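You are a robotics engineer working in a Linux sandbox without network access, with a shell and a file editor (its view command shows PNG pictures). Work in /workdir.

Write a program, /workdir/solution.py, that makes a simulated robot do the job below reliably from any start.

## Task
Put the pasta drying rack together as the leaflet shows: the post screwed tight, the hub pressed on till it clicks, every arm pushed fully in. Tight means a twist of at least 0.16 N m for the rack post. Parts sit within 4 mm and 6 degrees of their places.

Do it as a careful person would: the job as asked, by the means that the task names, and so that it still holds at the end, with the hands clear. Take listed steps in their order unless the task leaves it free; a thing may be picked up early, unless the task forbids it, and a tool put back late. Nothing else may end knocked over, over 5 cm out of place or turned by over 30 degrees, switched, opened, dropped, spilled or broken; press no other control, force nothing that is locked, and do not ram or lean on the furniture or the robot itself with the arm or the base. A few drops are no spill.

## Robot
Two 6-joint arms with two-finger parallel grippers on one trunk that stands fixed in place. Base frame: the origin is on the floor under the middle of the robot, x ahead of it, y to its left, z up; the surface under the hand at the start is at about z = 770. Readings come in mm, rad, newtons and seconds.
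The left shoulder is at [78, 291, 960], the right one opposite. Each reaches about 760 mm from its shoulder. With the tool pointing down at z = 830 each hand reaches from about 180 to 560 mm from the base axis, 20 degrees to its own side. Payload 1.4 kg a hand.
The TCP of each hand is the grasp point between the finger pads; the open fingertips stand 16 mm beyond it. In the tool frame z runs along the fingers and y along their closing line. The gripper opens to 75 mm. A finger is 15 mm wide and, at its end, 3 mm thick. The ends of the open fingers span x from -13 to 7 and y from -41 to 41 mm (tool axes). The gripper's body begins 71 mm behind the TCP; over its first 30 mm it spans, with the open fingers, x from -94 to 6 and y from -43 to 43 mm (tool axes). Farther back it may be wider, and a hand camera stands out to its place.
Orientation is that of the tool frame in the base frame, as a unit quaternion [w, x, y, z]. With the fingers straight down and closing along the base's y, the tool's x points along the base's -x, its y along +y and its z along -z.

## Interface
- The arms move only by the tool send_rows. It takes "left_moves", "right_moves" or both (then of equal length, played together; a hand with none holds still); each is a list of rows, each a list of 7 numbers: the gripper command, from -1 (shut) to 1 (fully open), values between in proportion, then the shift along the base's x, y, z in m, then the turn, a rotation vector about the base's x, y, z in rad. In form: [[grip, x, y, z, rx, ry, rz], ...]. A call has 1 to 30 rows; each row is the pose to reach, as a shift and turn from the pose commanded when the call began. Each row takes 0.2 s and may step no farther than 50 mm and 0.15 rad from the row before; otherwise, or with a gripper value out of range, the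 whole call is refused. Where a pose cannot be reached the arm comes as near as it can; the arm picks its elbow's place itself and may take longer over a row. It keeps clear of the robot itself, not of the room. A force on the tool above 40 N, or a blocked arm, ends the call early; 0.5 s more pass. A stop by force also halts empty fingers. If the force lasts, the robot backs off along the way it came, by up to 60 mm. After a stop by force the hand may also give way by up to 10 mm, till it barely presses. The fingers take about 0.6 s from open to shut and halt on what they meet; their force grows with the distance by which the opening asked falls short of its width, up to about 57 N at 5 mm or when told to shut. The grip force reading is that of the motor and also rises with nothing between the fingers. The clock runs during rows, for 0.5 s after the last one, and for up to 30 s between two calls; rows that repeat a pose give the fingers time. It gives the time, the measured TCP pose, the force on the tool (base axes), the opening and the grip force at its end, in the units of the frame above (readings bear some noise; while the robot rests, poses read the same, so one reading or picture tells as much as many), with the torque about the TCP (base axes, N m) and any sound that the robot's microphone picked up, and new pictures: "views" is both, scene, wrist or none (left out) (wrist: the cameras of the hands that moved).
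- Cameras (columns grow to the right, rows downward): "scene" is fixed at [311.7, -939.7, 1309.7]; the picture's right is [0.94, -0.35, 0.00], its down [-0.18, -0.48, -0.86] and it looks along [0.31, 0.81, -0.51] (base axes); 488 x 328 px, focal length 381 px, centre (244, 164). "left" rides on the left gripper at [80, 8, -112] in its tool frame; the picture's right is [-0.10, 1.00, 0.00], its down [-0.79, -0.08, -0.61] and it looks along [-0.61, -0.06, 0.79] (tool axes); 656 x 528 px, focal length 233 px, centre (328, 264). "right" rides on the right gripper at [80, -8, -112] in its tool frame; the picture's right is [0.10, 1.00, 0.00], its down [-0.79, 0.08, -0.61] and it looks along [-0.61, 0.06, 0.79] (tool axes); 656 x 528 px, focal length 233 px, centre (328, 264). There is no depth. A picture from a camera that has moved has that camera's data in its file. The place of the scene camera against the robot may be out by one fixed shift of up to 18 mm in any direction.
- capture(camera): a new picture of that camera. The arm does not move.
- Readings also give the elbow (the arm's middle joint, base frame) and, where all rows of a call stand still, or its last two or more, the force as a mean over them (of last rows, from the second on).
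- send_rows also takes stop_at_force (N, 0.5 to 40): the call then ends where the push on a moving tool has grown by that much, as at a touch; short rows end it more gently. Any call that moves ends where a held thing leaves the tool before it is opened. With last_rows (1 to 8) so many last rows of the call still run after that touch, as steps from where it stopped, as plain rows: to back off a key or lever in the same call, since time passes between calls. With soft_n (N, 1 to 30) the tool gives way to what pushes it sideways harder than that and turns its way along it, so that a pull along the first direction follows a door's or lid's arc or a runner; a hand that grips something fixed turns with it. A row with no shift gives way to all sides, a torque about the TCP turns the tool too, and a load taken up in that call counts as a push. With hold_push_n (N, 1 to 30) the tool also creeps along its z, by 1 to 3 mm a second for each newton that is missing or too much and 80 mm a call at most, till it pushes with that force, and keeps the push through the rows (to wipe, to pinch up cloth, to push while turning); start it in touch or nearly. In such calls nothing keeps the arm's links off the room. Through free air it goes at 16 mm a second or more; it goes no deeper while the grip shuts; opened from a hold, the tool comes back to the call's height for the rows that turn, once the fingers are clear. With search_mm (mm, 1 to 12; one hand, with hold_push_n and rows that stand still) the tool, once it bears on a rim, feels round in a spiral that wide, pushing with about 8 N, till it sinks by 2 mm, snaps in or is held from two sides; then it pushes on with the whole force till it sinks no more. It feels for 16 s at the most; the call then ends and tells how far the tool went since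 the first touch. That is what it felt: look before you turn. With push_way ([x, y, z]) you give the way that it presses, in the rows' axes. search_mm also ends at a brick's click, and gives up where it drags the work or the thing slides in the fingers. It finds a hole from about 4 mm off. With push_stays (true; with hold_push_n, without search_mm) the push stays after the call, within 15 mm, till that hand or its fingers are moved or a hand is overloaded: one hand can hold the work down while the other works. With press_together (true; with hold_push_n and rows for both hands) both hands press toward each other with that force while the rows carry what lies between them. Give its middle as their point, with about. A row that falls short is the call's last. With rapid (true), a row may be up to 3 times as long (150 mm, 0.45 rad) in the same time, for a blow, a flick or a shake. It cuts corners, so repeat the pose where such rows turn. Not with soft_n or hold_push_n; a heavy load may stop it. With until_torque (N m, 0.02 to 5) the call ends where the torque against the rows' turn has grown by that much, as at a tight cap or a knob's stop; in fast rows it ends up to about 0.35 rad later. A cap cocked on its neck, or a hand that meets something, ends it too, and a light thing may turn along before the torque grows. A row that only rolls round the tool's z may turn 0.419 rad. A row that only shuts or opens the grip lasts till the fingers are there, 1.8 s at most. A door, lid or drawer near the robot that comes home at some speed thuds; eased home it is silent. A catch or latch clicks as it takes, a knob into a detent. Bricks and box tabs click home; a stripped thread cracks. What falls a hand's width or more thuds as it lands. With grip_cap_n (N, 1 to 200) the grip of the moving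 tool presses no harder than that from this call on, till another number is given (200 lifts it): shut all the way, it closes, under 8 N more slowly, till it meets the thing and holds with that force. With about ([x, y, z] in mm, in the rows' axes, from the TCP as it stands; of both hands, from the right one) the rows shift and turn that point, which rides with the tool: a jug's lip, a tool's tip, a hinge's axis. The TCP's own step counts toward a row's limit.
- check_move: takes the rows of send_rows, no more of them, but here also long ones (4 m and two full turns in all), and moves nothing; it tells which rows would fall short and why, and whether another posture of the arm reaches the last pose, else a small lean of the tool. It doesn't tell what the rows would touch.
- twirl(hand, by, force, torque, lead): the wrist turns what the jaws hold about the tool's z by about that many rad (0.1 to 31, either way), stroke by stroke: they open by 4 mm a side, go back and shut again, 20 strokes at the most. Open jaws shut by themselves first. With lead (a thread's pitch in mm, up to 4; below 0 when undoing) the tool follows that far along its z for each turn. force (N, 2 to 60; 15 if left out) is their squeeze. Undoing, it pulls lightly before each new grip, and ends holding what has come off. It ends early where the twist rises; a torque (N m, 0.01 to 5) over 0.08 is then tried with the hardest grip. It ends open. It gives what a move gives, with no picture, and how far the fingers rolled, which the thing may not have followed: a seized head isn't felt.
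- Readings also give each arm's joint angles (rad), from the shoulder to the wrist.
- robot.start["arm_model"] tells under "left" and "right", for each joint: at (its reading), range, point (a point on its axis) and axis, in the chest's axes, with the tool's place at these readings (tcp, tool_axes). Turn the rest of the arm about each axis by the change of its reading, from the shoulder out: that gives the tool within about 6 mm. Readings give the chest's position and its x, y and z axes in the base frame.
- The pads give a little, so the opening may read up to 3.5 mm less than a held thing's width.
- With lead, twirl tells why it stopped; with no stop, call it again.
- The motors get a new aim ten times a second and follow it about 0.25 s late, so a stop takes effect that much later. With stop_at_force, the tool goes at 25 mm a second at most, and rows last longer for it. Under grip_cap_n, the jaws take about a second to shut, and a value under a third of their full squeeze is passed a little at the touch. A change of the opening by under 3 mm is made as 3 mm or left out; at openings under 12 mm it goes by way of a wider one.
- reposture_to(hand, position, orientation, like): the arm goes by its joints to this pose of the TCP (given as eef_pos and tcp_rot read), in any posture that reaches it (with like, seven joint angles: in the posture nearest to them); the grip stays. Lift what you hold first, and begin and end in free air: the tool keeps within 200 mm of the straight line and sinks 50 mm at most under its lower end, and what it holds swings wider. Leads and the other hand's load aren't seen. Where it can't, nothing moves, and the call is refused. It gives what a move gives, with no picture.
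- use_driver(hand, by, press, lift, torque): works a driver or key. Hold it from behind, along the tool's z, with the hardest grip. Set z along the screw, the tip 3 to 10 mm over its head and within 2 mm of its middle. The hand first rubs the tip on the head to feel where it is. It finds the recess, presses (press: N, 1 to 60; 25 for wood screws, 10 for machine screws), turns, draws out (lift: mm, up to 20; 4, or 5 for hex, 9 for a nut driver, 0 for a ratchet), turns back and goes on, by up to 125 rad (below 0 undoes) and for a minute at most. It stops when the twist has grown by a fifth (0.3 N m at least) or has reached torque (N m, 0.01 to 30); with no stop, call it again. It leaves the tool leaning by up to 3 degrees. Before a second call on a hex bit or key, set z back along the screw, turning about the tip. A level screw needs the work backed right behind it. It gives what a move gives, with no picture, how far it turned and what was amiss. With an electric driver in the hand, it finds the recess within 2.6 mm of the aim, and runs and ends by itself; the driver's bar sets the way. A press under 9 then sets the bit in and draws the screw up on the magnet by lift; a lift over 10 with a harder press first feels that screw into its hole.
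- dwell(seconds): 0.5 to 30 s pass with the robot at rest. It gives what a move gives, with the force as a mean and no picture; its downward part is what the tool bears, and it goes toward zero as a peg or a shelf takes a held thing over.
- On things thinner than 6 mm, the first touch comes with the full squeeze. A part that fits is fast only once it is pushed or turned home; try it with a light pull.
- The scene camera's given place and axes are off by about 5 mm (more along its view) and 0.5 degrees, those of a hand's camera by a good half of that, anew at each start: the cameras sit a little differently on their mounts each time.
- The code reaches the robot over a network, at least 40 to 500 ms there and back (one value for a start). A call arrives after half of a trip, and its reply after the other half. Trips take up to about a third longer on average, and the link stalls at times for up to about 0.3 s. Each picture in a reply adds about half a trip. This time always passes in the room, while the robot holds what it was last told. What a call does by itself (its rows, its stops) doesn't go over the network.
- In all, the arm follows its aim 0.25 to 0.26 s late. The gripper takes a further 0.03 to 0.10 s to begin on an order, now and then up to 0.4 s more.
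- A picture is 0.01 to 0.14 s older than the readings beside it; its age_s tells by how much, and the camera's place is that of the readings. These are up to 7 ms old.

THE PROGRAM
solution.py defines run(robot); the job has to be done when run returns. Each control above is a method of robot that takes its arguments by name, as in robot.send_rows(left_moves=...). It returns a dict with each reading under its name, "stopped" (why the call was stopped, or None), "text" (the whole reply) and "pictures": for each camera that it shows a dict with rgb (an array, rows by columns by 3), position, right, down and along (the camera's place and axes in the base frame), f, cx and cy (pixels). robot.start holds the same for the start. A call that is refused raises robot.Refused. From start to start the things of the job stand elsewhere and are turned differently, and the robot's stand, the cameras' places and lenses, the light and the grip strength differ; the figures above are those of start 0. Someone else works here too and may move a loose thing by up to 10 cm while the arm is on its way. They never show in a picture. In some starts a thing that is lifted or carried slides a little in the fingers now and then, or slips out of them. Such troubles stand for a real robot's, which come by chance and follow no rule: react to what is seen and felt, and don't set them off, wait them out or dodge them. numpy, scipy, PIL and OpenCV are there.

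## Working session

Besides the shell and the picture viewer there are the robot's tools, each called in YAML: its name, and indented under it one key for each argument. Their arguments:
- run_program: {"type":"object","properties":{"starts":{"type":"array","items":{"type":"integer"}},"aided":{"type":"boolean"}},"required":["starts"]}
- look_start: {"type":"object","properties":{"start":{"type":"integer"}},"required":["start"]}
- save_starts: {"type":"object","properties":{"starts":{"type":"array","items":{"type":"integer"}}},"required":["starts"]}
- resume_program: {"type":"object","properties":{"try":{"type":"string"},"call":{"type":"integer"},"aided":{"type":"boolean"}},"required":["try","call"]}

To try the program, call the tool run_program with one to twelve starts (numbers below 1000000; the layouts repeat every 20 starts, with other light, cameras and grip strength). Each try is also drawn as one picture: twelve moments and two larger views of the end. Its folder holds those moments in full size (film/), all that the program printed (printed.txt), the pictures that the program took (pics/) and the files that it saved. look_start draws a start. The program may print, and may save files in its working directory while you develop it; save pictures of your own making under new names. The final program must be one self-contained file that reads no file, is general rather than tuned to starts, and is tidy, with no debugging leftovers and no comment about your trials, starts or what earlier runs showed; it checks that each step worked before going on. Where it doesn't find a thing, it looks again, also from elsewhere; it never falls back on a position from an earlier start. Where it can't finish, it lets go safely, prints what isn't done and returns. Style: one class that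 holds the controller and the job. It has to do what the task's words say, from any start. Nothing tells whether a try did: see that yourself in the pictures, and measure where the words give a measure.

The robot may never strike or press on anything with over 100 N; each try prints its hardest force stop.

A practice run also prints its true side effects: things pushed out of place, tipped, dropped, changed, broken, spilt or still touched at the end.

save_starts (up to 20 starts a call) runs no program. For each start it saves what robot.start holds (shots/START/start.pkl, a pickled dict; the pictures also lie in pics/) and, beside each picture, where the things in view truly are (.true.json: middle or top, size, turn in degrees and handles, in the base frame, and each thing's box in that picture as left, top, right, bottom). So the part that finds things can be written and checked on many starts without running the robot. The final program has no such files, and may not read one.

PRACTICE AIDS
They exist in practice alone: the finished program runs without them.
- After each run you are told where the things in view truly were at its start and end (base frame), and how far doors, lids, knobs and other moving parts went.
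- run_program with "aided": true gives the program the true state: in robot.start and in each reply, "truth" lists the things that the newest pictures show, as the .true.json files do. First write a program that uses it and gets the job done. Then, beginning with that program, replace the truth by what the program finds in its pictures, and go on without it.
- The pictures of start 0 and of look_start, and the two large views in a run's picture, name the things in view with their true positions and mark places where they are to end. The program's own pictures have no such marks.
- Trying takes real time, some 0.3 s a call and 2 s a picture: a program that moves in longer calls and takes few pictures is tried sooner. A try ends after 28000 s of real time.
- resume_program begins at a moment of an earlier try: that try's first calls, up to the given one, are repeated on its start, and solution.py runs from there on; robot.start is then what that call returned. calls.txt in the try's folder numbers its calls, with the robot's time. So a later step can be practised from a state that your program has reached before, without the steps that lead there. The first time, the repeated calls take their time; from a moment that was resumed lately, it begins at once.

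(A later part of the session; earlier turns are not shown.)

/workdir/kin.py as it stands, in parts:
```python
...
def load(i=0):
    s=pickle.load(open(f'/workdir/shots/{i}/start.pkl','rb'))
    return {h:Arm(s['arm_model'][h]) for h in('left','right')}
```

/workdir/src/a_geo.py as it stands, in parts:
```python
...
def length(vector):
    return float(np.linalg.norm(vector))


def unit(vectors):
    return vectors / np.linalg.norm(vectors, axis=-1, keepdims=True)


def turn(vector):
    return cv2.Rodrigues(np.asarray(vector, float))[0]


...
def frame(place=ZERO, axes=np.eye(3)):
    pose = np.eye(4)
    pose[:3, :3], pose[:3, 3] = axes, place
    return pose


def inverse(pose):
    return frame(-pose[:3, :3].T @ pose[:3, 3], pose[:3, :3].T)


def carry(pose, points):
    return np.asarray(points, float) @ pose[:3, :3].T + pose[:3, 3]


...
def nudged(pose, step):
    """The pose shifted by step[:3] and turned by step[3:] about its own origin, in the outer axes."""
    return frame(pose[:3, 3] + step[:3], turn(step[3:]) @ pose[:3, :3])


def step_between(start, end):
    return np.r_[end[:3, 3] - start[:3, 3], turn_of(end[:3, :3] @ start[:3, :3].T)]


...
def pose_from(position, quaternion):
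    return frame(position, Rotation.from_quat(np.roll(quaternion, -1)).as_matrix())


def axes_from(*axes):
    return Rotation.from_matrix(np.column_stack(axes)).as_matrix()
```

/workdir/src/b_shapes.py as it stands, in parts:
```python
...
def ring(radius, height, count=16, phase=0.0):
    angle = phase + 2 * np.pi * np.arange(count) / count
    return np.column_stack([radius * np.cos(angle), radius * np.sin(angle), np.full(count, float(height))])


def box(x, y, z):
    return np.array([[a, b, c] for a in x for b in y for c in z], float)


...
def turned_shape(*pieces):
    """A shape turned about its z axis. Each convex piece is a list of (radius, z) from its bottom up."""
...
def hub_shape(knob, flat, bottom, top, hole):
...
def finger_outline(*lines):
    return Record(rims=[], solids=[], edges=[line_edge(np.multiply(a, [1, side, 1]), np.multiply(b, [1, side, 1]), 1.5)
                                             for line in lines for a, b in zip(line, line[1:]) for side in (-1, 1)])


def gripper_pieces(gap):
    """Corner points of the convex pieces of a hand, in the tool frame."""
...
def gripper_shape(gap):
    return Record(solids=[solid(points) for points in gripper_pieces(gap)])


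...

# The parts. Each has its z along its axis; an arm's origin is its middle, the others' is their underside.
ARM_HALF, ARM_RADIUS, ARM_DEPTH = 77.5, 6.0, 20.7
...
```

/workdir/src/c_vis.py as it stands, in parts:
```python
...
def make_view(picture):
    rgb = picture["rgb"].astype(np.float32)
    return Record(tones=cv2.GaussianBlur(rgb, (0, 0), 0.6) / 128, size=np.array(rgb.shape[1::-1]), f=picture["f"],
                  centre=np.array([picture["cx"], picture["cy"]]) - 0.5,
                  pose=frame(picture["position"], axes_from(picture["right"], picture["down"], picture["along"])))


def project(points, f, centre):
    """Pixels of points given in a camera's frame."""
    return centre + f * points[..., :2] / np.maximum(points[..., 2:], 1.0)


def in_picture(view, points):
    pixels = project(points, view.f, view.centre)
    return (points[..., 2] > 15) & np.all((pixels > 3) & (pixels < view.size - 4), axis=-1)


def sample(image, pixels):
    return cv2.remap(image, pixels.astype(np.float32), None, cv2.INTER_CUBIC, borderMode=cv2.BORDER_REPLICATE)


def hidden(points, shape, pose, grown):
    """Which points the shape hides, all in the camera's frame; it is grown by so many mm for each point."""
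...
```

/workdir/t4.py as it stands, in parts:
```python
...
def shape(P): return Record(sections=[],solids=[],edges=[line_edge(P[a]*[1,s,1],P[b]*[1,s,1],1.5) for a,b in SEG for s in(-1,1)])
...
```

```bash
cd /workdir && python3 - <<'EOF'
import re
s=open('src/b_shapes.py').read()
i=s.index('# The parts.')
s=s[:i]+'''def hand_pieces(gap):
    """The gripper's pieces with its camera, the camera's strut and the wrist."""
    return gripper_pieces(gap) + [box((62, 98), (-26, 26), (-135, -105)), box((-44, 80), (-12, 12), (-132, -116)),
                                  box((-80, 10), (-45, 45), (-280, -190))]


def beads(radius, points):
    return np.column_stack([points, np.full(len(points), float(radius))])


def rod_beads(radius, top):
    return beads(radius, np.linspace(radius, top - radius, 15)[:, None] * Z)


# The parts. Each has its z along its axis and its origin at the end that goes onto or into another part.
ARM_LENGTH, ARM_RADIUS, ARM_DEPTH = 155.0, 6.0, 20.7
POST_RADIUS, POST_SHOULDER, POST_TOP = 14.0, 199.8, 214.0
FOOT_RADIUS, FOOT_HEIGHT, STUD_TOP = 85.0, 19.0, 34.0
HUB_FLAT, HOLE_HEIGHT, KNOB_RADIUS, KNOB_GRIP = 40.0, 13.65, 13.2, 47.0

# For each: its shape, balls that fill it, its middle, its width in the fingers and its weight in N. From above it
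# shows as a patch of a colour (weights of log red, green and blue) with half sizes inner, plain beyond half sizes
# outer, at about that height over the board and with at least that contrast.
WOOD, MARBLE = (1.0, 0.0, -1.0), (0.45, -1.0, 0.65)
KINDS = {
    "arm": Record(shape=turned_shape([(4.3, 0), (ARM_RADIUS, 1.8), (ARM_RADIUS, 153.2), (4.3, ARM_LENGTH)]),
                  beads=rod_beads(ARM_RADIUS, ARM_LENGTH), middle=Z * ARM_LENGTH / 2, width=11.0, weight=0.1,
                  colour=WOOD, inner=(69, 3), outer=(90, 15), height=11.0, contrast=0.06),
    "post": Record(shape=turned_shape([(13, 0), (POST_RADIUS, 1), (POST_RADIUS, 198.5), (12.8, POST_SHOULDER)],
                                      [(8, 198), (8, 213), (7, POST_TOP)]),
                   beads=rod_beads(POST_RADIUS, POST_TOP), middle=Z * 104, width=27.0, weight=0.9,
                   colour=WOOD, inner=(90, 9), outer=(126, 30), height=19.0, contrast=0.15),
    "hub": Record(shape=hub_shape([(KNOB_RADIUS, 24), (KNOB_RADIUS, 50), (11, 53.7)], 40.1, 0.6, 26.7, 6.6),
                  beads=beads(14, np.vstack([ring(29, 13.5, 8), Z * 40])), middle=Z * 20, width=26.4, weight=1.1,
                  colour=WOOD, inner=(27, 27), outer=(60, 60), height=16.0, contrast=0.2),
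    "foot": Record(shape=turned_shape([(84, 1), (FOOT_RADIUS, 2.2), (FOOT_RADIUS, 15.4), (81.7, FOOT_HEIGHT)],
                                      [(3.3, 17), (3.3, 33), (2.3, STUD_TOP)]),
                   beads=beads(10, np.vstack([ring(75, 9, 32), ring(40, 9), Z * 24])), middle=Z * 10,
                   colour=MARBLE, inner=(54, 54), outer=(102, 102), height=12.0, contrast=0.04),
}
OPEN_FINGERS = finger_outline([[6.8, 38.9, 14.5], [8.1, 43.5, -16.0], [9.9, 57.6, -54.4]],
                              [[5.0, 37.5, 14.4], [-7.9, 37.4, 13.0], [-40.0, 37.7, -33.8]])


'''
open('src/b_shapes.py','w').write(s)
EOF
cat >> src/c_vis.py <<'EOF'
# The work area seen from above, as a grid of cells.
CELL = 3.0
PLAN = np.stack(np.meshgrid(np.arange(240, 820, CELL), np.arange(-700, 700, CELL), [0.0], indexing="ij"), axis=-1)[:, :, 0]


def plan_of(view, camera, gripper, tool, height):
    """The picture's log colours laid on the plan at that height, and which cells it shows steeply enough."""
    back = inverse(camera)
    points = carry(back, PLAN + Z * height)
    known = in_picture(view, points) & (np.linalg.norm(points, axis=2) < 1.75 * (camera[2, 3] - height))
    known[known] = ~hidden(points[known], gripper, back @ tool, np.full(known.sum(), 2.0))
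    return np.log(np.maximum(sample(view.tones, project(points, view.f, view.centre)), 0) + 0.1), known


def find_patches(colours, known, kind):
    """Places and yaws at which a patch of the kind's size and colour stands out on all sides, the clearest first."""
    rows, columns = np.nonzero(known)
    if not len(rows):
        return []
    layers = np.dstack([colours @ kind.colour * known, known]).astype(np.float32)
    middle = np.array([columns.max() + columns.min(), rows.max() + rows.min()]) / 2
    size = int(np.hypot(np.ptp(rows), np.ptp(columns))) + 1
    (long, wide), (end, side) = (np.round(np.array(sizes) / CELL).astype(int) for sizes in (kind.inner, kind.outer))
    best, yaws = np.zeros(known.shape, np.float32), np.zeros(known.shape)
    for yaw in np.arange(0, 180, 4) * DEG if long > wide else np.arange(0, 90, 30) * DEG:
        axes = np.array([[np.cos(yaw), -np.sin(yaw)], [np.sin(yaw), np.cos(yaw)]])
        warp = np.column_stack([axes, size / 2 - axes @ middle])
        turned = cv2.warpAffine(layers, warp, (size, size))

        def mean(across, along, least):
            total, weight = cv2.split(cv2.blur(turned, (2 * across + 1, 2 * along + 1)))
            return np.where(weight > least, total / np.maximum(weight, 1e-3), np.nan)

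        sides, ends = mean(1, long, 0.4), mean(wide, 1, 0.4)
        around = np.max([np.roll(sides, side, 1), np.roll(sides, -side, 1), np.roll(ends, end, 0), np.roll(ends, -end, 0)], axis=0)
        score = cv2.GaussianBlur(np.nan_to_num(mean(wide, long, 0.7) - around).clip(0), (0, 0), 0.3 * (side - wide), 0.3 * (end - long))
        score = cv2.warpAffine(score, warp, known.shape[::-1], flags=cv2.INTER_LINEAR | cv2.WARP_INVERSE_MAP)
        yaws[score > best] = yaw
        best = np.maximum(best, score)
    peaks = (best > kind.contrast) & (best == cv2.dilate(best, np.ones((4 * wide + 9,) * 2, np.uint8)))
    return sorted(zip(best[peaks], PLAN[peaks], yaws[peaks]), key=lambda peak: -peak[0])


def bare_board(colours, known):
    """The cells that have the green of the board."""
    red, yellow = (colours[..., 0] - colours[..., k] for k in (1, 2))
    known = known & (yellow > -0.3)
    return known & (red < np.percentile(red[known], 10) + 0.06) if known.any() else known


EOF
cat > src/d_arm.py <<'EOF'
# ---------------------------------------------------------------- the arms' joints

JOINTS = [0, 1, 3, 4, 5, 6]
STIFFNESS = np.array([80.0, 80.0, 80.0, 11.0, 11.0, 11.0])        # N m per rad
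DEAD_BAND = np.array([0.45, 1.4, 0.9, 1.0, 0.85, 0.75]) * DEG     # how far a sliding joint trails its aim
MOST_FOLDED = 0.36                                                # the elbow's limit, short of the arm meeting itself


def make_chain(model, chest):
    chain = Record(at=np.array(model["at"])[JOINTS], points=carry(chest, model["point"])[JOINTS],
                   axes=unit(np.array(model["axis"])[JOINTS]) @ chest[:3, :3].T,
                   tool=chest @ frame(model["tcp"], axes_from(*model["tool_axes"])))
    chain.low, chain.high = (np.array(model["range"])[JOINTS] + [0.03, -0.03]).T
    chain.low[2] = MOST_FOLDED
    return chain


def links(chain, joints):
    """The tool's pose, and a point and the axis of each joint."""
    moved, points, axes = np.eye(4), [], []
    for point, axis, angle in zip(chain.points, chain.axes, joints - chain.at):
        points.append(moved[:3, :3] @ point + moved[:3, 3])
        axes.append(moved[:3, :3] @ axis)
        swing = turn(axis * angle)
        moved = moved @ frame(point - swing @ point, swing)
    return moved @ chain.tool, np.array(points), np.array(axes)


def forward(chain, joints):
    return links(chain, joints)[0]


def jacobian(chain, joints, point=ZERO):
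    """How a point of the tool shifts and the tool turns with each joint."""
    tool, points, axes = links(chain, joints)
    return np.vstack([np.cross(axes, carry(tool, point) - points).T, axes.T])


def solve(chain, pose, seed, low, high):
    """The joints within the limits that come nearest to the pose, and by how many mm they miss it."""
    joints, weight = np.clip(seed, low, high), np.array([1, 1, 1, 200, 200, 200.0])
    for _ in range(40):
        miss = step_between(forward(chain, joints), pose) * weight
        slopes = jacobian(chain, joints) * weight[:, None]
        pull = slopes.T @ miss
        slopes[:, ((joints <= low) & (pull < 0)) | ((joints >= high) & (pull > 0))] = 0
        step = np.linalg.solve(slopes.T @ slopes + 50 * np.eye(6), slopes.T @ miss)
        joints = np.clip(joints + step * min(1.0, 0.3 / max(np.abs(step).max(), 1e-9)), low, high)
        if np.abs(step).max() < 3e-4:
            break
    return joints, length(miss)


def poses_between(start, end, pace):
    step = step_between(start, end)
    count = int(max(length(step[:3]), 270 * length(step[3:])) / pace) + 1
    return [nudged(start, step * share) for share in np.arange(1, count + 1) / count]


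EOF
cat > tmp/det.py <<'EOF'
import pickle,sys,glob,time
src=''.join(open(f'/workdir/src/{n}.py').read() for n in ('a_geo','b_shapes','c_vis')); exec(src)
np.set_printoptions(precision=2,suppress=True,linewidth=200)
G=gripper_shape(75)
for f in sorted(glob.glob('/workdir/runs/025_start*/survey.pkl'))[:int(sys.argv[1])]:
    rec=pickle.load(open(f,'rb'))
    for i,c in ((1,'left'),(1,'right'),(3,'left'),(3,'right')):
        v=make_view(rec[i]['pictures'][c]); t=time.time(); out=''
        for n,k in KINDS.items():
            col,kn=plan_of(v,v.pose,G,pose_from(rec[i][c+'_eef_pos'],rec[i][c+'_tcp_rot']),779+k.height)
            out+=f' {n}:'+''.join(f'({s:.2f} {p[0]:.0f},{p[1]:.0f}'+(f',{y/DEG:.0f})' if n in('arm','post') else ')') for s,p,y in find_patches(col,kn,k)[:6])
        print(f[-14:-11],i,c[0],out,f'{time.time()-t:.1f}')
EOF
python3 tmp/det.py 10
```

```text
rt0 1 l  arm:(0.23 453,194,88)(0.23 555,194,88)(0.21 501,125,0)(0.18 504,209,0)(0.14 504,167,0)(0.12 453,233,96) post:(0.16 552,224,84) hub:(0.24 486,68) foot: 0.4
rt0 1 r  arm:(0.30 567,-460,92)(0.27 462,-460,92)(0.18 522,-439,0)(0.14 570,-496,100)(0.14 519,-394,176)(0.13 540,-331,164) post:(0.32 552,-334,0) hub: foot: 0.4
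rt0 3 l  arm:(0.09 537,92,24)(0.06 534,44,4)(0.06 597,161,44) post: hub:(0.31 516,41) foot: 0.3
rt0 3 r  arm:(0.19 522,101,176)(0.11 504,146,168)(0.10 537,56,40)(0.08 567,92,160)(0.08 471,71,96)(0.07 468,92,20) post: hub:(0.27 516,20) foot:(0.07 645,-139) 0.3
rt1 1 l  arm:(0.29 531,116,0)(0.28 582,188,88)(0.26 471,188,92)(0.25 531,206,0)(0.19 528,161,4)(0.14 471,230,96) post:(0.19 576,206,88)(0.17 552,110,32)(0.15 468,218,88) hub: foot: 0.4
rt1 1 r  arm:(0.32 570,-442,92)(0.28 465,-448,92)(0.19 522,-427,4)(0.17 531,-469,4)(0.15 543,-514,176)(0.14 519,-382,4) post:(0.27 549,-319,4) hub: foot: 0.5
rt1 3 l  arm:(0.11 597,86,108)(0.11 552,74,24)(0.09 531,8,116)(0.07 471,35,24)(0.07 642,92,164)(0.06 606,149,48) post: hub:(0.34 525,23) foot: 0.4
rt1 3 r  arm:(0.16 507,101,176)(0.13 489,146,172)(0.11 522,68,32)(0.08 498,32,56)(0.08 450,80,80)(0.07 555,98,168) post: hub:(0.30 504,23) foot:(0.08 645,-136) 0.3
t12 1 l  arm:(0.25 519,95,0)(0.23 519,191,0)(0.22 567,170,92)(0.19 519,143,0)(0.19 459,170,88)(0.14 459,143,92) post:(0.17 528,92,44)(0.17 561,191,88) hub: foot: 0.4
t12 1 r  arm:(0.29 576,-457,88)(0.25 465,-454,92)(0.20 528,-436,0)(0.15 531,-481,176)(0.14 528,-388,0)(0.13 552,-325,164) post:(0.23 561,-325,172) hub: foot: 0.5
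t12 3 l  arm:(0.11 531,80,24)(0.07 573,113,12)(0.06 510,23,4)(0.06 585,149,44) post: hub:(0.37 504,29) foot: 0.4
t12 3 r  arm:(0.08 519,140,164)(0.06 537,2,148)(0.06 525,65,92) post: hub:(0.23 519,53) foot:(0.06 651,-130) 0.4
t13 1 l  arm:(0.24 531,107,4)(0.24 579,182,92)(0.22 471,176,92)(0.21 528,197,4)(0.16 579,152,96)(0.15 519,152,8) post:(0.17 570,200,92)(0.17 549,104,40) hub: foot: 0.5
t13 1 r  arm:(0.30 567,-460,88)(0.21 459,-451,92)(0.19 522,-436,0)(0.14 525,-478,172)(0.13 522,-391,172)(0.13 552,-328,12) post:(0.27 561,-331,176) hub: foot: 0.5
t13 3 l  arm:(0.11 537,74,28)(0.08 564,107,12)(0.07 582,77,108)(0.07 522,5,116)(0.06 588,146,48) post: hub:(0.35 513,23) foot: 0.3
t13 3 r  arm:(0.10 522,140,164) post: hub:(0.23 522,53) foot:(0.08 645,-133) 0.3
rt3 1 l  arm:(0.24 468,128,4)(0.21 474,212,4)(0.20 471,170,0)(0.19 420,191,88)(0.19 513,200,84)(0.16 705,311,76) post:(0.21 687,302,76) hub:(0.33 453,59) foot: 0.4
rt3 1 r  arm:(0.27 564,-454,88)(0.19 519,-433,0)(0.16 456,-451,96)(0.12 513,-388,0)(0.11 453,-367,100)(0.11 534,-325,164) post:(0.21 549,-328,0) hub: foot: 0.4
rt3 3 l  arm:(0.15 738,230,100)(0.10 657,68,72) post:(0.24 759,329,52)(0.19 645,68,76) hub: foot: 0.3
rt3 3 r  arm:(0.11 519,110,168)(0.09 729,-175,76)(0.09 729,-94,100)(0.09 501,41,52)(0.09 525,71,28)(0.08 729,-214,96) post: hub:(0.27 507,29) foot:(0.06 636,-136) 0.3
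rt4 1 l  arm:(0.24 504,131,0)(0.22 558,203,88)(0.22 507,215,0)(0.22 453,200,88)(0.19 507,173,0)(0.12 504,104,40) post: hub:(0.26 489,74) foot: 0.4
rt4 1 r  arm:(0.30 561,-442,88)(0.25 459,-442,92)(0.18 519,-427,0)(0.13 525,-469,176)(0.12 543,-322,164)(0.12 513,-382,0) post:(0.26 552,-322,0) hub: foot: 0.4
rt4 3 l  arm:(0.12 540,89,24)(0.07 456,38,40)(0.07 582,128,16)(0.07 513,35,4)(0.07 537,38,4)(0.06 603,161,44) post: hub:(0.35 516,41) foot: 0.4
rt4 3 r  arm:(0.15 513,122,168)(0.08 504,50,52)(0.07 561,107,156)(0.07 399,71,96)(0.07 528,-7,152) post: hub:(0.27 507,38) foot:(0.08 639,-130) 0.4
rt5 1 l  arm:(0.22 525,107,0)(0.20 522,200,0)(0.19 573,182,92)(0.19 465,179,92)(0.15 519,152,176)(0.12 522,74,44) post:(0.16 540,104,40) hub: foot: 0.4
rt5 1 r  arm:(0.30 546,-451,92)(0.13 447,-451,100)(0.11 522,-331,164)(0.11 441,-373,100)(0.11 513,-436,0)(0.10 555,-373,76) post:(0.21 528,-331,0) hub: foot: 0.4
rt5 3 l  arm:(0.13 531,80,28)(0.08 459,35,32)(0.07 528,23,8)(0.06 576,119,16) post: hub:(0.35 510,29) foot: 0.3
rt5 3 r  arm:(0.15 495,107,176)(0.15 498,68,176)(0.12 504,35,56)(0.11 483,149,172)(0.09 444,83,84)(0.08 450,44,100) post: hub:(0.28 489,-7) foot: 0.3
rt6 1 l  arm:(0.18 537,98,4)(0.16 591,173,96)(0.16 534,194,4)(0.16 477,173,92)(0.14 480,149,92)(0.11 471,290,172) post:(0.17 555,95,40)(0.16 585,203,88) hub: foot: 0.4
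rt6 1 r  arm:(0.29 588,-457,92)(0.26 474,-460,92)(0.18 537,-481,0)(0.18 537,-436,0)(0.16 546,-529,176)(0.13 552,-325,168) post:(0.23 567,-325,176)(0.17 579,-421,92) hub: foot: 0.4
rt6 3 l  arm:(0.10 594,80,108)(0.09 552,65,24)(0.06 600,134,48) post: hub:(0.26 525,11) foot: 0.4
rt6 3 r  arm:(0.12 516,131,172)(0.07 480,131,172)(0.07 528,59,92)(0.06 462,107,32)(0.06 459,71,72) post: hub:(0.22 522,47) foot:(0.05 669,-124) 0.4
rt7 1 l  arm:(0.21 540,191,0)(0.21 477,176,88)(0.20 534,98,0)(0.18 594,167,88)(0.14 531,143,168)(0.14 477,290,168) post:(0.16 588,200,88)(0.15 552,95,40) hub: foot: 0.4
rt7 1 r  arm:(0.22 486,-472,88)(0.21 609,-493,92)(0.16 567,-550,4)(0.16 555,-451,8)(0.14 552,-499,4)(0.14 540,-403,172) post:(0.17 591,-334,12) hub: foot: 0.5
rt7 3 l  arm:(0.12 597,116,84)(0.10 603,83,104)(0.10 555,59,24)(0.09 561,89,8)(0.06 477,26,20)(0.06 531,-1,116) post: hub:(0.26 528,8) foot: 0.4
rt7 3 r  arm: post: hub: foot: 0.4
rt9 1 l  arm:(0.20 591,191,88)(0.20 537,119,0)(0.19 477,191,88)(0.19 537,209,0)(0.12 543,164,4)(0.11 534,86,36) post:(0.18 558,113,32)(0.15 585,206,88) hub: foot: 0.5
rt9 1 r  arm:(0.29 528,-436,88)(0.12 429,-388,96)(0.11 498,-322,164)(0.10 540,-364,72)(0.10 381,-97,92)(0.10 429,-358,100) post:(0.16 519,-325,172) hub: foot: 0.5
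rt9 3 l  arm:(0.12 549,71,36)(0.10 597,122,84)(0.10 609,86,108)(0.09 564,98,8)(0.09 486,32,24)(0.08 540,5,120) post: hub:(0.28 534,17) foot: 0.4
rt9 3 r  arm:(0.18 489,116,172)(0.18 486,77,172)(0.11 495,44,56)(0.11 471,158,168)(0.08 501,-43,148)(0.08 429,5,144) post: hub:(0.29 477,-1) foot: 0.3
```

```bash
cd /workdir && python3 - <<'EOF'
s=open('src/c_vis.py').read()
i=s.index('def plan_of(')
s=s[:i]+'''def plan_of(view, camera, tool, gripper, height):
    """Which cells the picture shows steeply enough, and how far each looks like the board, like wood and like marble."""
    back = inverse(camera)
    points = carry(back, PLAN + Z * height)
    known = in_picture(view, points) & (np.linalg.norm(points, axis=2) < 1.9 * (camera[2, 3] - height))
    known[known] = ~hidden(points[known], gripper, back @ tool, np.full(known.sum(), 2.0))
    r, g, b = cv2.split(np.log(np.maximum(sample(view.tones, project(points, view.f, view.centre)), 0) + 0.1))
    red, yellow = r - g, r - b
    not_blue = known & (yellow > -0.2)
    if not_blue.sum() < 500:
        return None
    board = not_blue & (red < np.percentile(red[not_blue], 8) + 0.06)
    red, yellow, blue = (layer - np.median(layer[board]) for layer in (red, yellow, b))
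    marble = np.clip(red / 0.04 - 0.6, 0, 1) * np.clip((0.17 - yellow) / 0.06, 0, 1) * np.clip(blue / 0.1, 0, 1)
    return {"known": known, "board": board, "wood": np.clip(yellow / 0.12 - 0.5, 0, 1), "marble": marble}


def find_patches(plan, kind):
    """Places and yaws at which a patch of the kind's stuff and size stands out, the clearest first."""
    known = plan["known"]
    rows, columns = np.nonzero(known)
    layers = np.dstack([plan[kind.stuff] * known, known]).astype(np.float32)
    middle = np.array([columns.max() + columns.min(), rows.max() + rows.min()]) / 2
    size = int(np.hypot(np.ptp(rows), np.ptp(columns))) + 1
    (long, wide), (end, side) = (np.round(np.array(sizes) / CELL).astype(int) for sizes in (kind.inner, kind.outer))
    best, yaws = np.zeros(known.shape, np.float32), np.zeros(known.shape)
    for yaw in np.arange(0, 180, 3) * DEG if long > wide else np.arange(0, 90, 30) * DEG:
        axes = np.array([[np.cos(yaw), -np.sin(yaw)], [np.sin(yaw), np.cos(yaw)]])
        warp = np.column_stack([axes, size / 2 - axes @ middle])
        turned = cv2.warpAffine(layers, warp, (size, size))

        def mean(across, along, unseen):
            total, weight = cv2.split(cv2.blur(turned, (2 * across + 1, 2 * along + 1)))
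            return total + (1 - weight) * unseen

        sides, ends = mean(1, long, 0.5), mean(wide, 1, 0.5)
        around = np.maximum(np.roll(sides, side, 1), np.roll(sides, -side, 1)) + (np.roll(ends, end, 0) + np.roll(ends, -end, 0)) / 2
        score = cv2.GaussianBlur(mean(wide, long, 0.3) - 0.6 * around, (0, 0), 0.2 * (side - wide), sigmaY=0.3 * (end - long))
        score = cv2.warpAffine(score, warp, known.shape[::-1], flags=cv2.INTER_LINEAR | cv2.WARP_INVERSE_MAP)
        yaws[score > best] = yaw
        best = np.maximum(best, score)
    peaks = (best > 0.4) & (best == cv2.dilate(best, np.ones((4 * wide + 11,) * 2, np.uint8)))
    return sorted(zip(best[peaks], PLAN[peaks], yaws[peaks]), key=lambda peak: -peak[0])


'''
open('src/c_vis.py','w').write(s)
s=open('src/b_shapes.py').read()
s=s.replace('''# shows as a patch of a colour (weights of log red, green and blue) with half sizes inner, plain beyond half sizes
# outer, at about that height over the board and with at least that contrast.
WOOD, MARBLE = (1.0, 0.0, -1.0), (0.45, -1.0, 0.65)
''','''# shows, at about that height over the board, as a patch of its stuff with half sizes between inner and outer.
''')
import re
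s=re.sub(r', contrast=[0-9.]+','',s).replace('colour=WOOD','stuff="wood"').replace('colour=MARBLE','stuff="marble"')
open('src/b_shapes.py','w').write(s)
s=open('tmp/det.py').read()
s=s.replace("col,kn=plan_of(v,v.pose,G,pose_from(rec[i][c+'_eef_pos'],rec[i][c+'_tcp_rot']),779+k.height)","pl=plan_of(v,v.pose,pose_from(rec[i][c+'_eef_pos'],rec[i][c+'_tcp_rot']),G,779+k.height)").replace("find_patches(col,kn,k)[:6]","find_patches(pl,k)[:7]").replace("({s:.2f}","({s*10:.0f}:").replace(": {p",":{p")
s=s.replace("[:int(sys.argv[1])]","[int(sys.argv[1])::2]")
open('tmp/det.py','w').write(s)
EOF
python3 tmp/det.py 0;  python3 tmp/det.py 1 | sed 's/arm.*post/post/'
```

```text
rt0 1 l  arm:(7:510,206,177)(7:507,122,177)(7:507,164,177)(6:453,188,84)(6:513,251,177)(5:555,185,84)(5:498,299,168) post:(5:549,212,87)(4:471,305,3)(4:510,116,45)(4:450,221,84) hub:(7:492,50)(4:609,602) foot: 0.5
rt0 1 r  arm:(7:519,-394,3)(7:522,-439,3)(6:531,-532,0)(6:528,-487,0)(6:570,-457,90)(5:462,-460,90)(5:543,-331,15) post:(9:549,-331,0)(4:636,-328,12)(4:543,-394,0) hub:(8:495,-4)(5:600,-331)(5:486,-322)(4:717,-262) foot:(6:621,-157) 0.5
rt0 3 l  arm:(4:735,-10,60)(4:744,122,111) post:(4:534,107,48) hub:(7:513,38)(5:732,59) foot:(6:618,-103) 0.4
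rt0 3 r  arm:(5:525,104,171)(5:525,146,171)(5:519,191,168)(5:744,-151,66)(4:741,-37,117)(4:738,14,117) post:(5:732,-127,108)(5:729,-40,108)(4:513,92,0)(4:762,-316,129)(4:525,53,42) hub:(6:510,14)(6:738,-235)(6:735,-103) foot:(8:645,-139) 0.4
t12 1 l  arm:(7:519,236,3)(7:522,188,3)(6:522,92,3)(6:519,140,3)(5:483,290,168)(5:459,167,90)(4:570,167,90) post:(5:561,191,90)(5:471,293,3)(4:456,197,87)(4:525,89,48) hub:(6:504,14)(4:714,503) foot: 0.6
t12 1 r  arm:(7:528,-391,3)(7:525,-436,3)(6:534,-529,177)(6:531,-484,177)(6:576,-454,87)(6:468,-454,87)(5:555,-325,15) post:(8:564,-328,177)(4:549,-391,177) hub:(6:510,8)(5:495,-316)(5:606,-325) foot:(5:636,-148) 0.6
t12 3 l  arm:(5:543,107,0) post: hub:(8:507,26)(5:729,89)(4:726,-4) foot:(4:609,-121) 0.4
t12 3 r  arm:(5:531,140,168)(5:528,188,165) post:(4:513,128,177)(4:750,-67,105)(4:747,-124,105)(4:744,-184,72)(4:735,-247,96) hub:(7:513,41)(5:744,-202)(4:753,-64) foot:(8:654,-127) 0.4
rt3 1 l  arm:(7:468,125,3)(7:474,209,3)(7:471,167,3)(6:513,194,87)(6:477,254,0)(6:420,188,87)(5:693,248,99) post:(6:693,302,75)(4:474,125,54) hub:(8:456,50)(5:693,281) foot: 0.5
rt3 1 r  arm:(7:519,-436,177)(6:516,-391,177)(6:528,-529,177)(6:564,-454,87)(5:459,-454,93)(5:543,-325,15)(5:522,-481,177) post:(9:552,-328,0)(6:714,-277,93)(5:717,-217,84) hub:(8:501,5)(5:597,-325)(5:483,-316) foot:(6:627,-148) 0.5
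rt3 3 l  arm:(5:630,-88,69)(5:657,80,66)(4:741,203,126)(4:636,-31,93) post:(8:645,68,75)(5:753,323,51)(4:723,254,87)(4:465,-196,12) hub:(6:660,110)(5:726,230)(5:639,8)(5:486,71) foot:(6:552,-52) 0.4
rt3 3 r  arm:(5:522,113,171)(5:723,-235,96)(5:513,158,168)(5:732,-145,72)(5:513,203,165)(5:726,-106,105)(4:732,-10,108) post:(6:720,-190,81)(5:720,-76,102) hub:(7:507,26)(5:720,-205)(4:726,-94)(4:720,-7) foot:(7:636,-136) 0.4
rt5 1 l  arm:(7:522,197,3)(7:525,104,3)(6:522,245,3)(6:522,149,177)(6:465,176,93)(5:573,179,93)(5:477,296,171) post:(5:567,200,90)(5:468,296,3)(4:462,206,87)(4:534,101,48) hub:(6:516,26) foot: 0.5
rt5 1 r  arm:(7:504,-394,0)(6:507,-439,3)(6:522,-526,3)(6:549,-451,93)(5:510,-481,3)(5:522,-331,15)(5:447,-454,93) post:(9:531,-331,0)(4:621,-322,15) hub:(8:477,-1)(6:696,-286)(5:579,-331)(4:471,-322) foot:(8:597,-154)(4:657,-415) 0.5
rt5 3 l  arm:(5:546,107,3) post: hub:(8:513,26) foot: 0.4
rt5 3 r  arm:(7:498,71,177)(7:498,110,177)(6:498,152,177)(6:495,191,177)(5:444,131,93)(5:540,119,93)(4:705,-46,69) post:(5:705,-160,114) hub:(8:492,-7)(5:705,-40)(5:714,-265) foot:(7:621,-151) 0.4
rt7 1 l  arm:(6:534,191,3)(6:534,236,168)(6:534,95,3)(6:534,140,165)(5:477,173,90)(5:507,293,165)(5:483,293,168) post:(5:588,188,90)(5:558,242,177)(5:525,293,168)(5:474,203,87)(5:474,296,3) hub:(6:519,20)(5:660,620) foot: 0.5
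rt7 1 r  arm:(6:543,-403,171)(6:552,-451,6)(6:555,-502,6)(5:555,-553,168)(5:573,-331,18)(5:486,-472,90)(5:645,-331,15) post:(6:570,-334,177)(6:612,-334,6)(6:564,-400,0)(5:564,-448,0)(5:570,-499,177) hub:(7:510,-4)(5:507,-325)(4:630,-331) foot:(5:648,-148) 0.5
rt7 3 l  arm:(6:561,86,177)(5:579,134,0) post: hub:(6:534,2) foot: 0.4
rt7 3 r  arm:(5:552,143,171) post:(4:528,113,132) hub:(6:528,38) foot:(5:666,-124)(4:396,161) 0.4
rt1 1 l  post:(5:576,206,90)(5:468,302,6)(5:468,215,87)(5:519,302,171) hub:(6:519,38)(5:645,632) foot: 0.5
rt1 1 r  post:(9:552,-319,0)(4:639,-310,15) hub:(7:480,8)(5:603,-316)(5:486,-310) foot:(6:615,-139) 0.5
rt1 3 l  post: hub:(8:528,20)(4:771,83) foot: 0.3
rt1 3 r  post:(4:735,-127,114)(4:732,-76,114) hub:(8:504,20)(5:744,-241)(4:738,-91) foot:(8:645,-133) 0.3
t13 1 l  post:(5:573,200,93)(5:468,296,6)(5:513,296,174)(4:468,206,90)(4:540,101,48) hub:(5:525,23) foot: 0.4
t13 1 r  post:(8:561,-328,177)(4:546,-391,177) hub:(6:522,2)(5:603,-328)(5:492,-316) foot:(5:645,-154) 0.4
t13 3 l  post:(4:726,65,105) hub:(8:516,20)(5:729,95) foot: 0.3
t13 3 r  post:(5:738,-124,105)(5:522,128,174) hub:(7:516,41)(5:732,-268)(5:738,-193) foot:(8:645,-127) 0.4
rt4 1 l  post:(5:474,308,0)(5:552,218,87)(4:480,110,120)(4:453,230,84) hub:(8:492,56)(4:648,620) foot: 0.5
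rt4 1 r  post:(9:552,-322,0) hub:(6:501,11)(5:600,-319)(5:486,-313)(4:729,-286) foot:(6:627,-142) 0.4
rt4 3 l  post:(5:744,20,63) hub:(8:519,38)(4:753,74) foot:(5:621,-106)(4:747,167) 0.4
rt4 3 r  post:(5:732,-130,111) hub:(7:507,35)(6:732,-253)(4:735,-61) foot:(8:636,-130) 0.4
rt6 1 l  post:(5:585,194,93)(5:474,200,90)(4:510,293,171)(4:471,296,6)(4:567,293,171)(4:549,92,45) hub:(6:528,26)(4:393,134) foot: 0.4
rt6 1 r  post:(8:567,-325,0)(5:552,-436,0)(4:555,-391,0) hub:(7:498,5)(5:495,-316)(5:612,-319) foot:(5:633,-142) 0.5
rt6 3 l  post:(4:537,74,51) hub:(6:525,5) foot: 0.4
rt6 3 r  post:(5:759,-79,105)(5:759,-250,99)(5:801,-355,129)(5:516,122,0) hub:(6:513,32)(5:762,-199)(4:762,-58) foot:(7:666,-127)(4:366,167) 0.4
rt9 1 l  post:(5:585,203,90)(5:474,218,87)(4:474,305,3) hub:(6:528,38)(5:651,641) foot: 0.5
rt9 1 r  post:(8:516,-325,177)(5:603,-319,12)(4:678,-235,75) hub:(7:480,8)(7:678,-289)(5:558,-325)(5:459,-310)(4:357,-88) foot:(7:591,-151) 0.5
rt9 3 l  post: hub:(7:537,14) foot: 0.4
rt9 3 r  post:(5:675,-154,108) hub:(7:477,-1)(6:678,-52)(5:678,-238)(5:669,77)(4:786,-262) foot:(6:591,-145) 0.4
```

```bash
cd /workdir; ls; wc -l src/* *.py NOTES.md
```

```text
NOTES.md
__pycache__
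an1.py
an2.py
ctl.py
dbg.py
dev.py
exp.py
geo.py
kin.py
parts.py
pics
runs
shots
solution.py
src
start0
t1.py
t2.py
t3.py
t4.py
t5.py
tmp
vis.py
z.py
  105 src/a_geo.py
  128 src/b_shapes.py
  157 src/c_vis.py
   59 src/d_arm.py
    9 an1.py
   23 an2.py
  258 ctl.py
   18 dbg.py
   44 dev.py
   64 exp.py
   71 geo.py
   31 kin.py
   33 parts.py
   13 solution.py
   18 t1.py
   38 t2.py
   16 t3.py
   32 t4.py
   50 t5.py
  177 vis.py
   17 z.py
   19 NOTES.md
 1380 total
```

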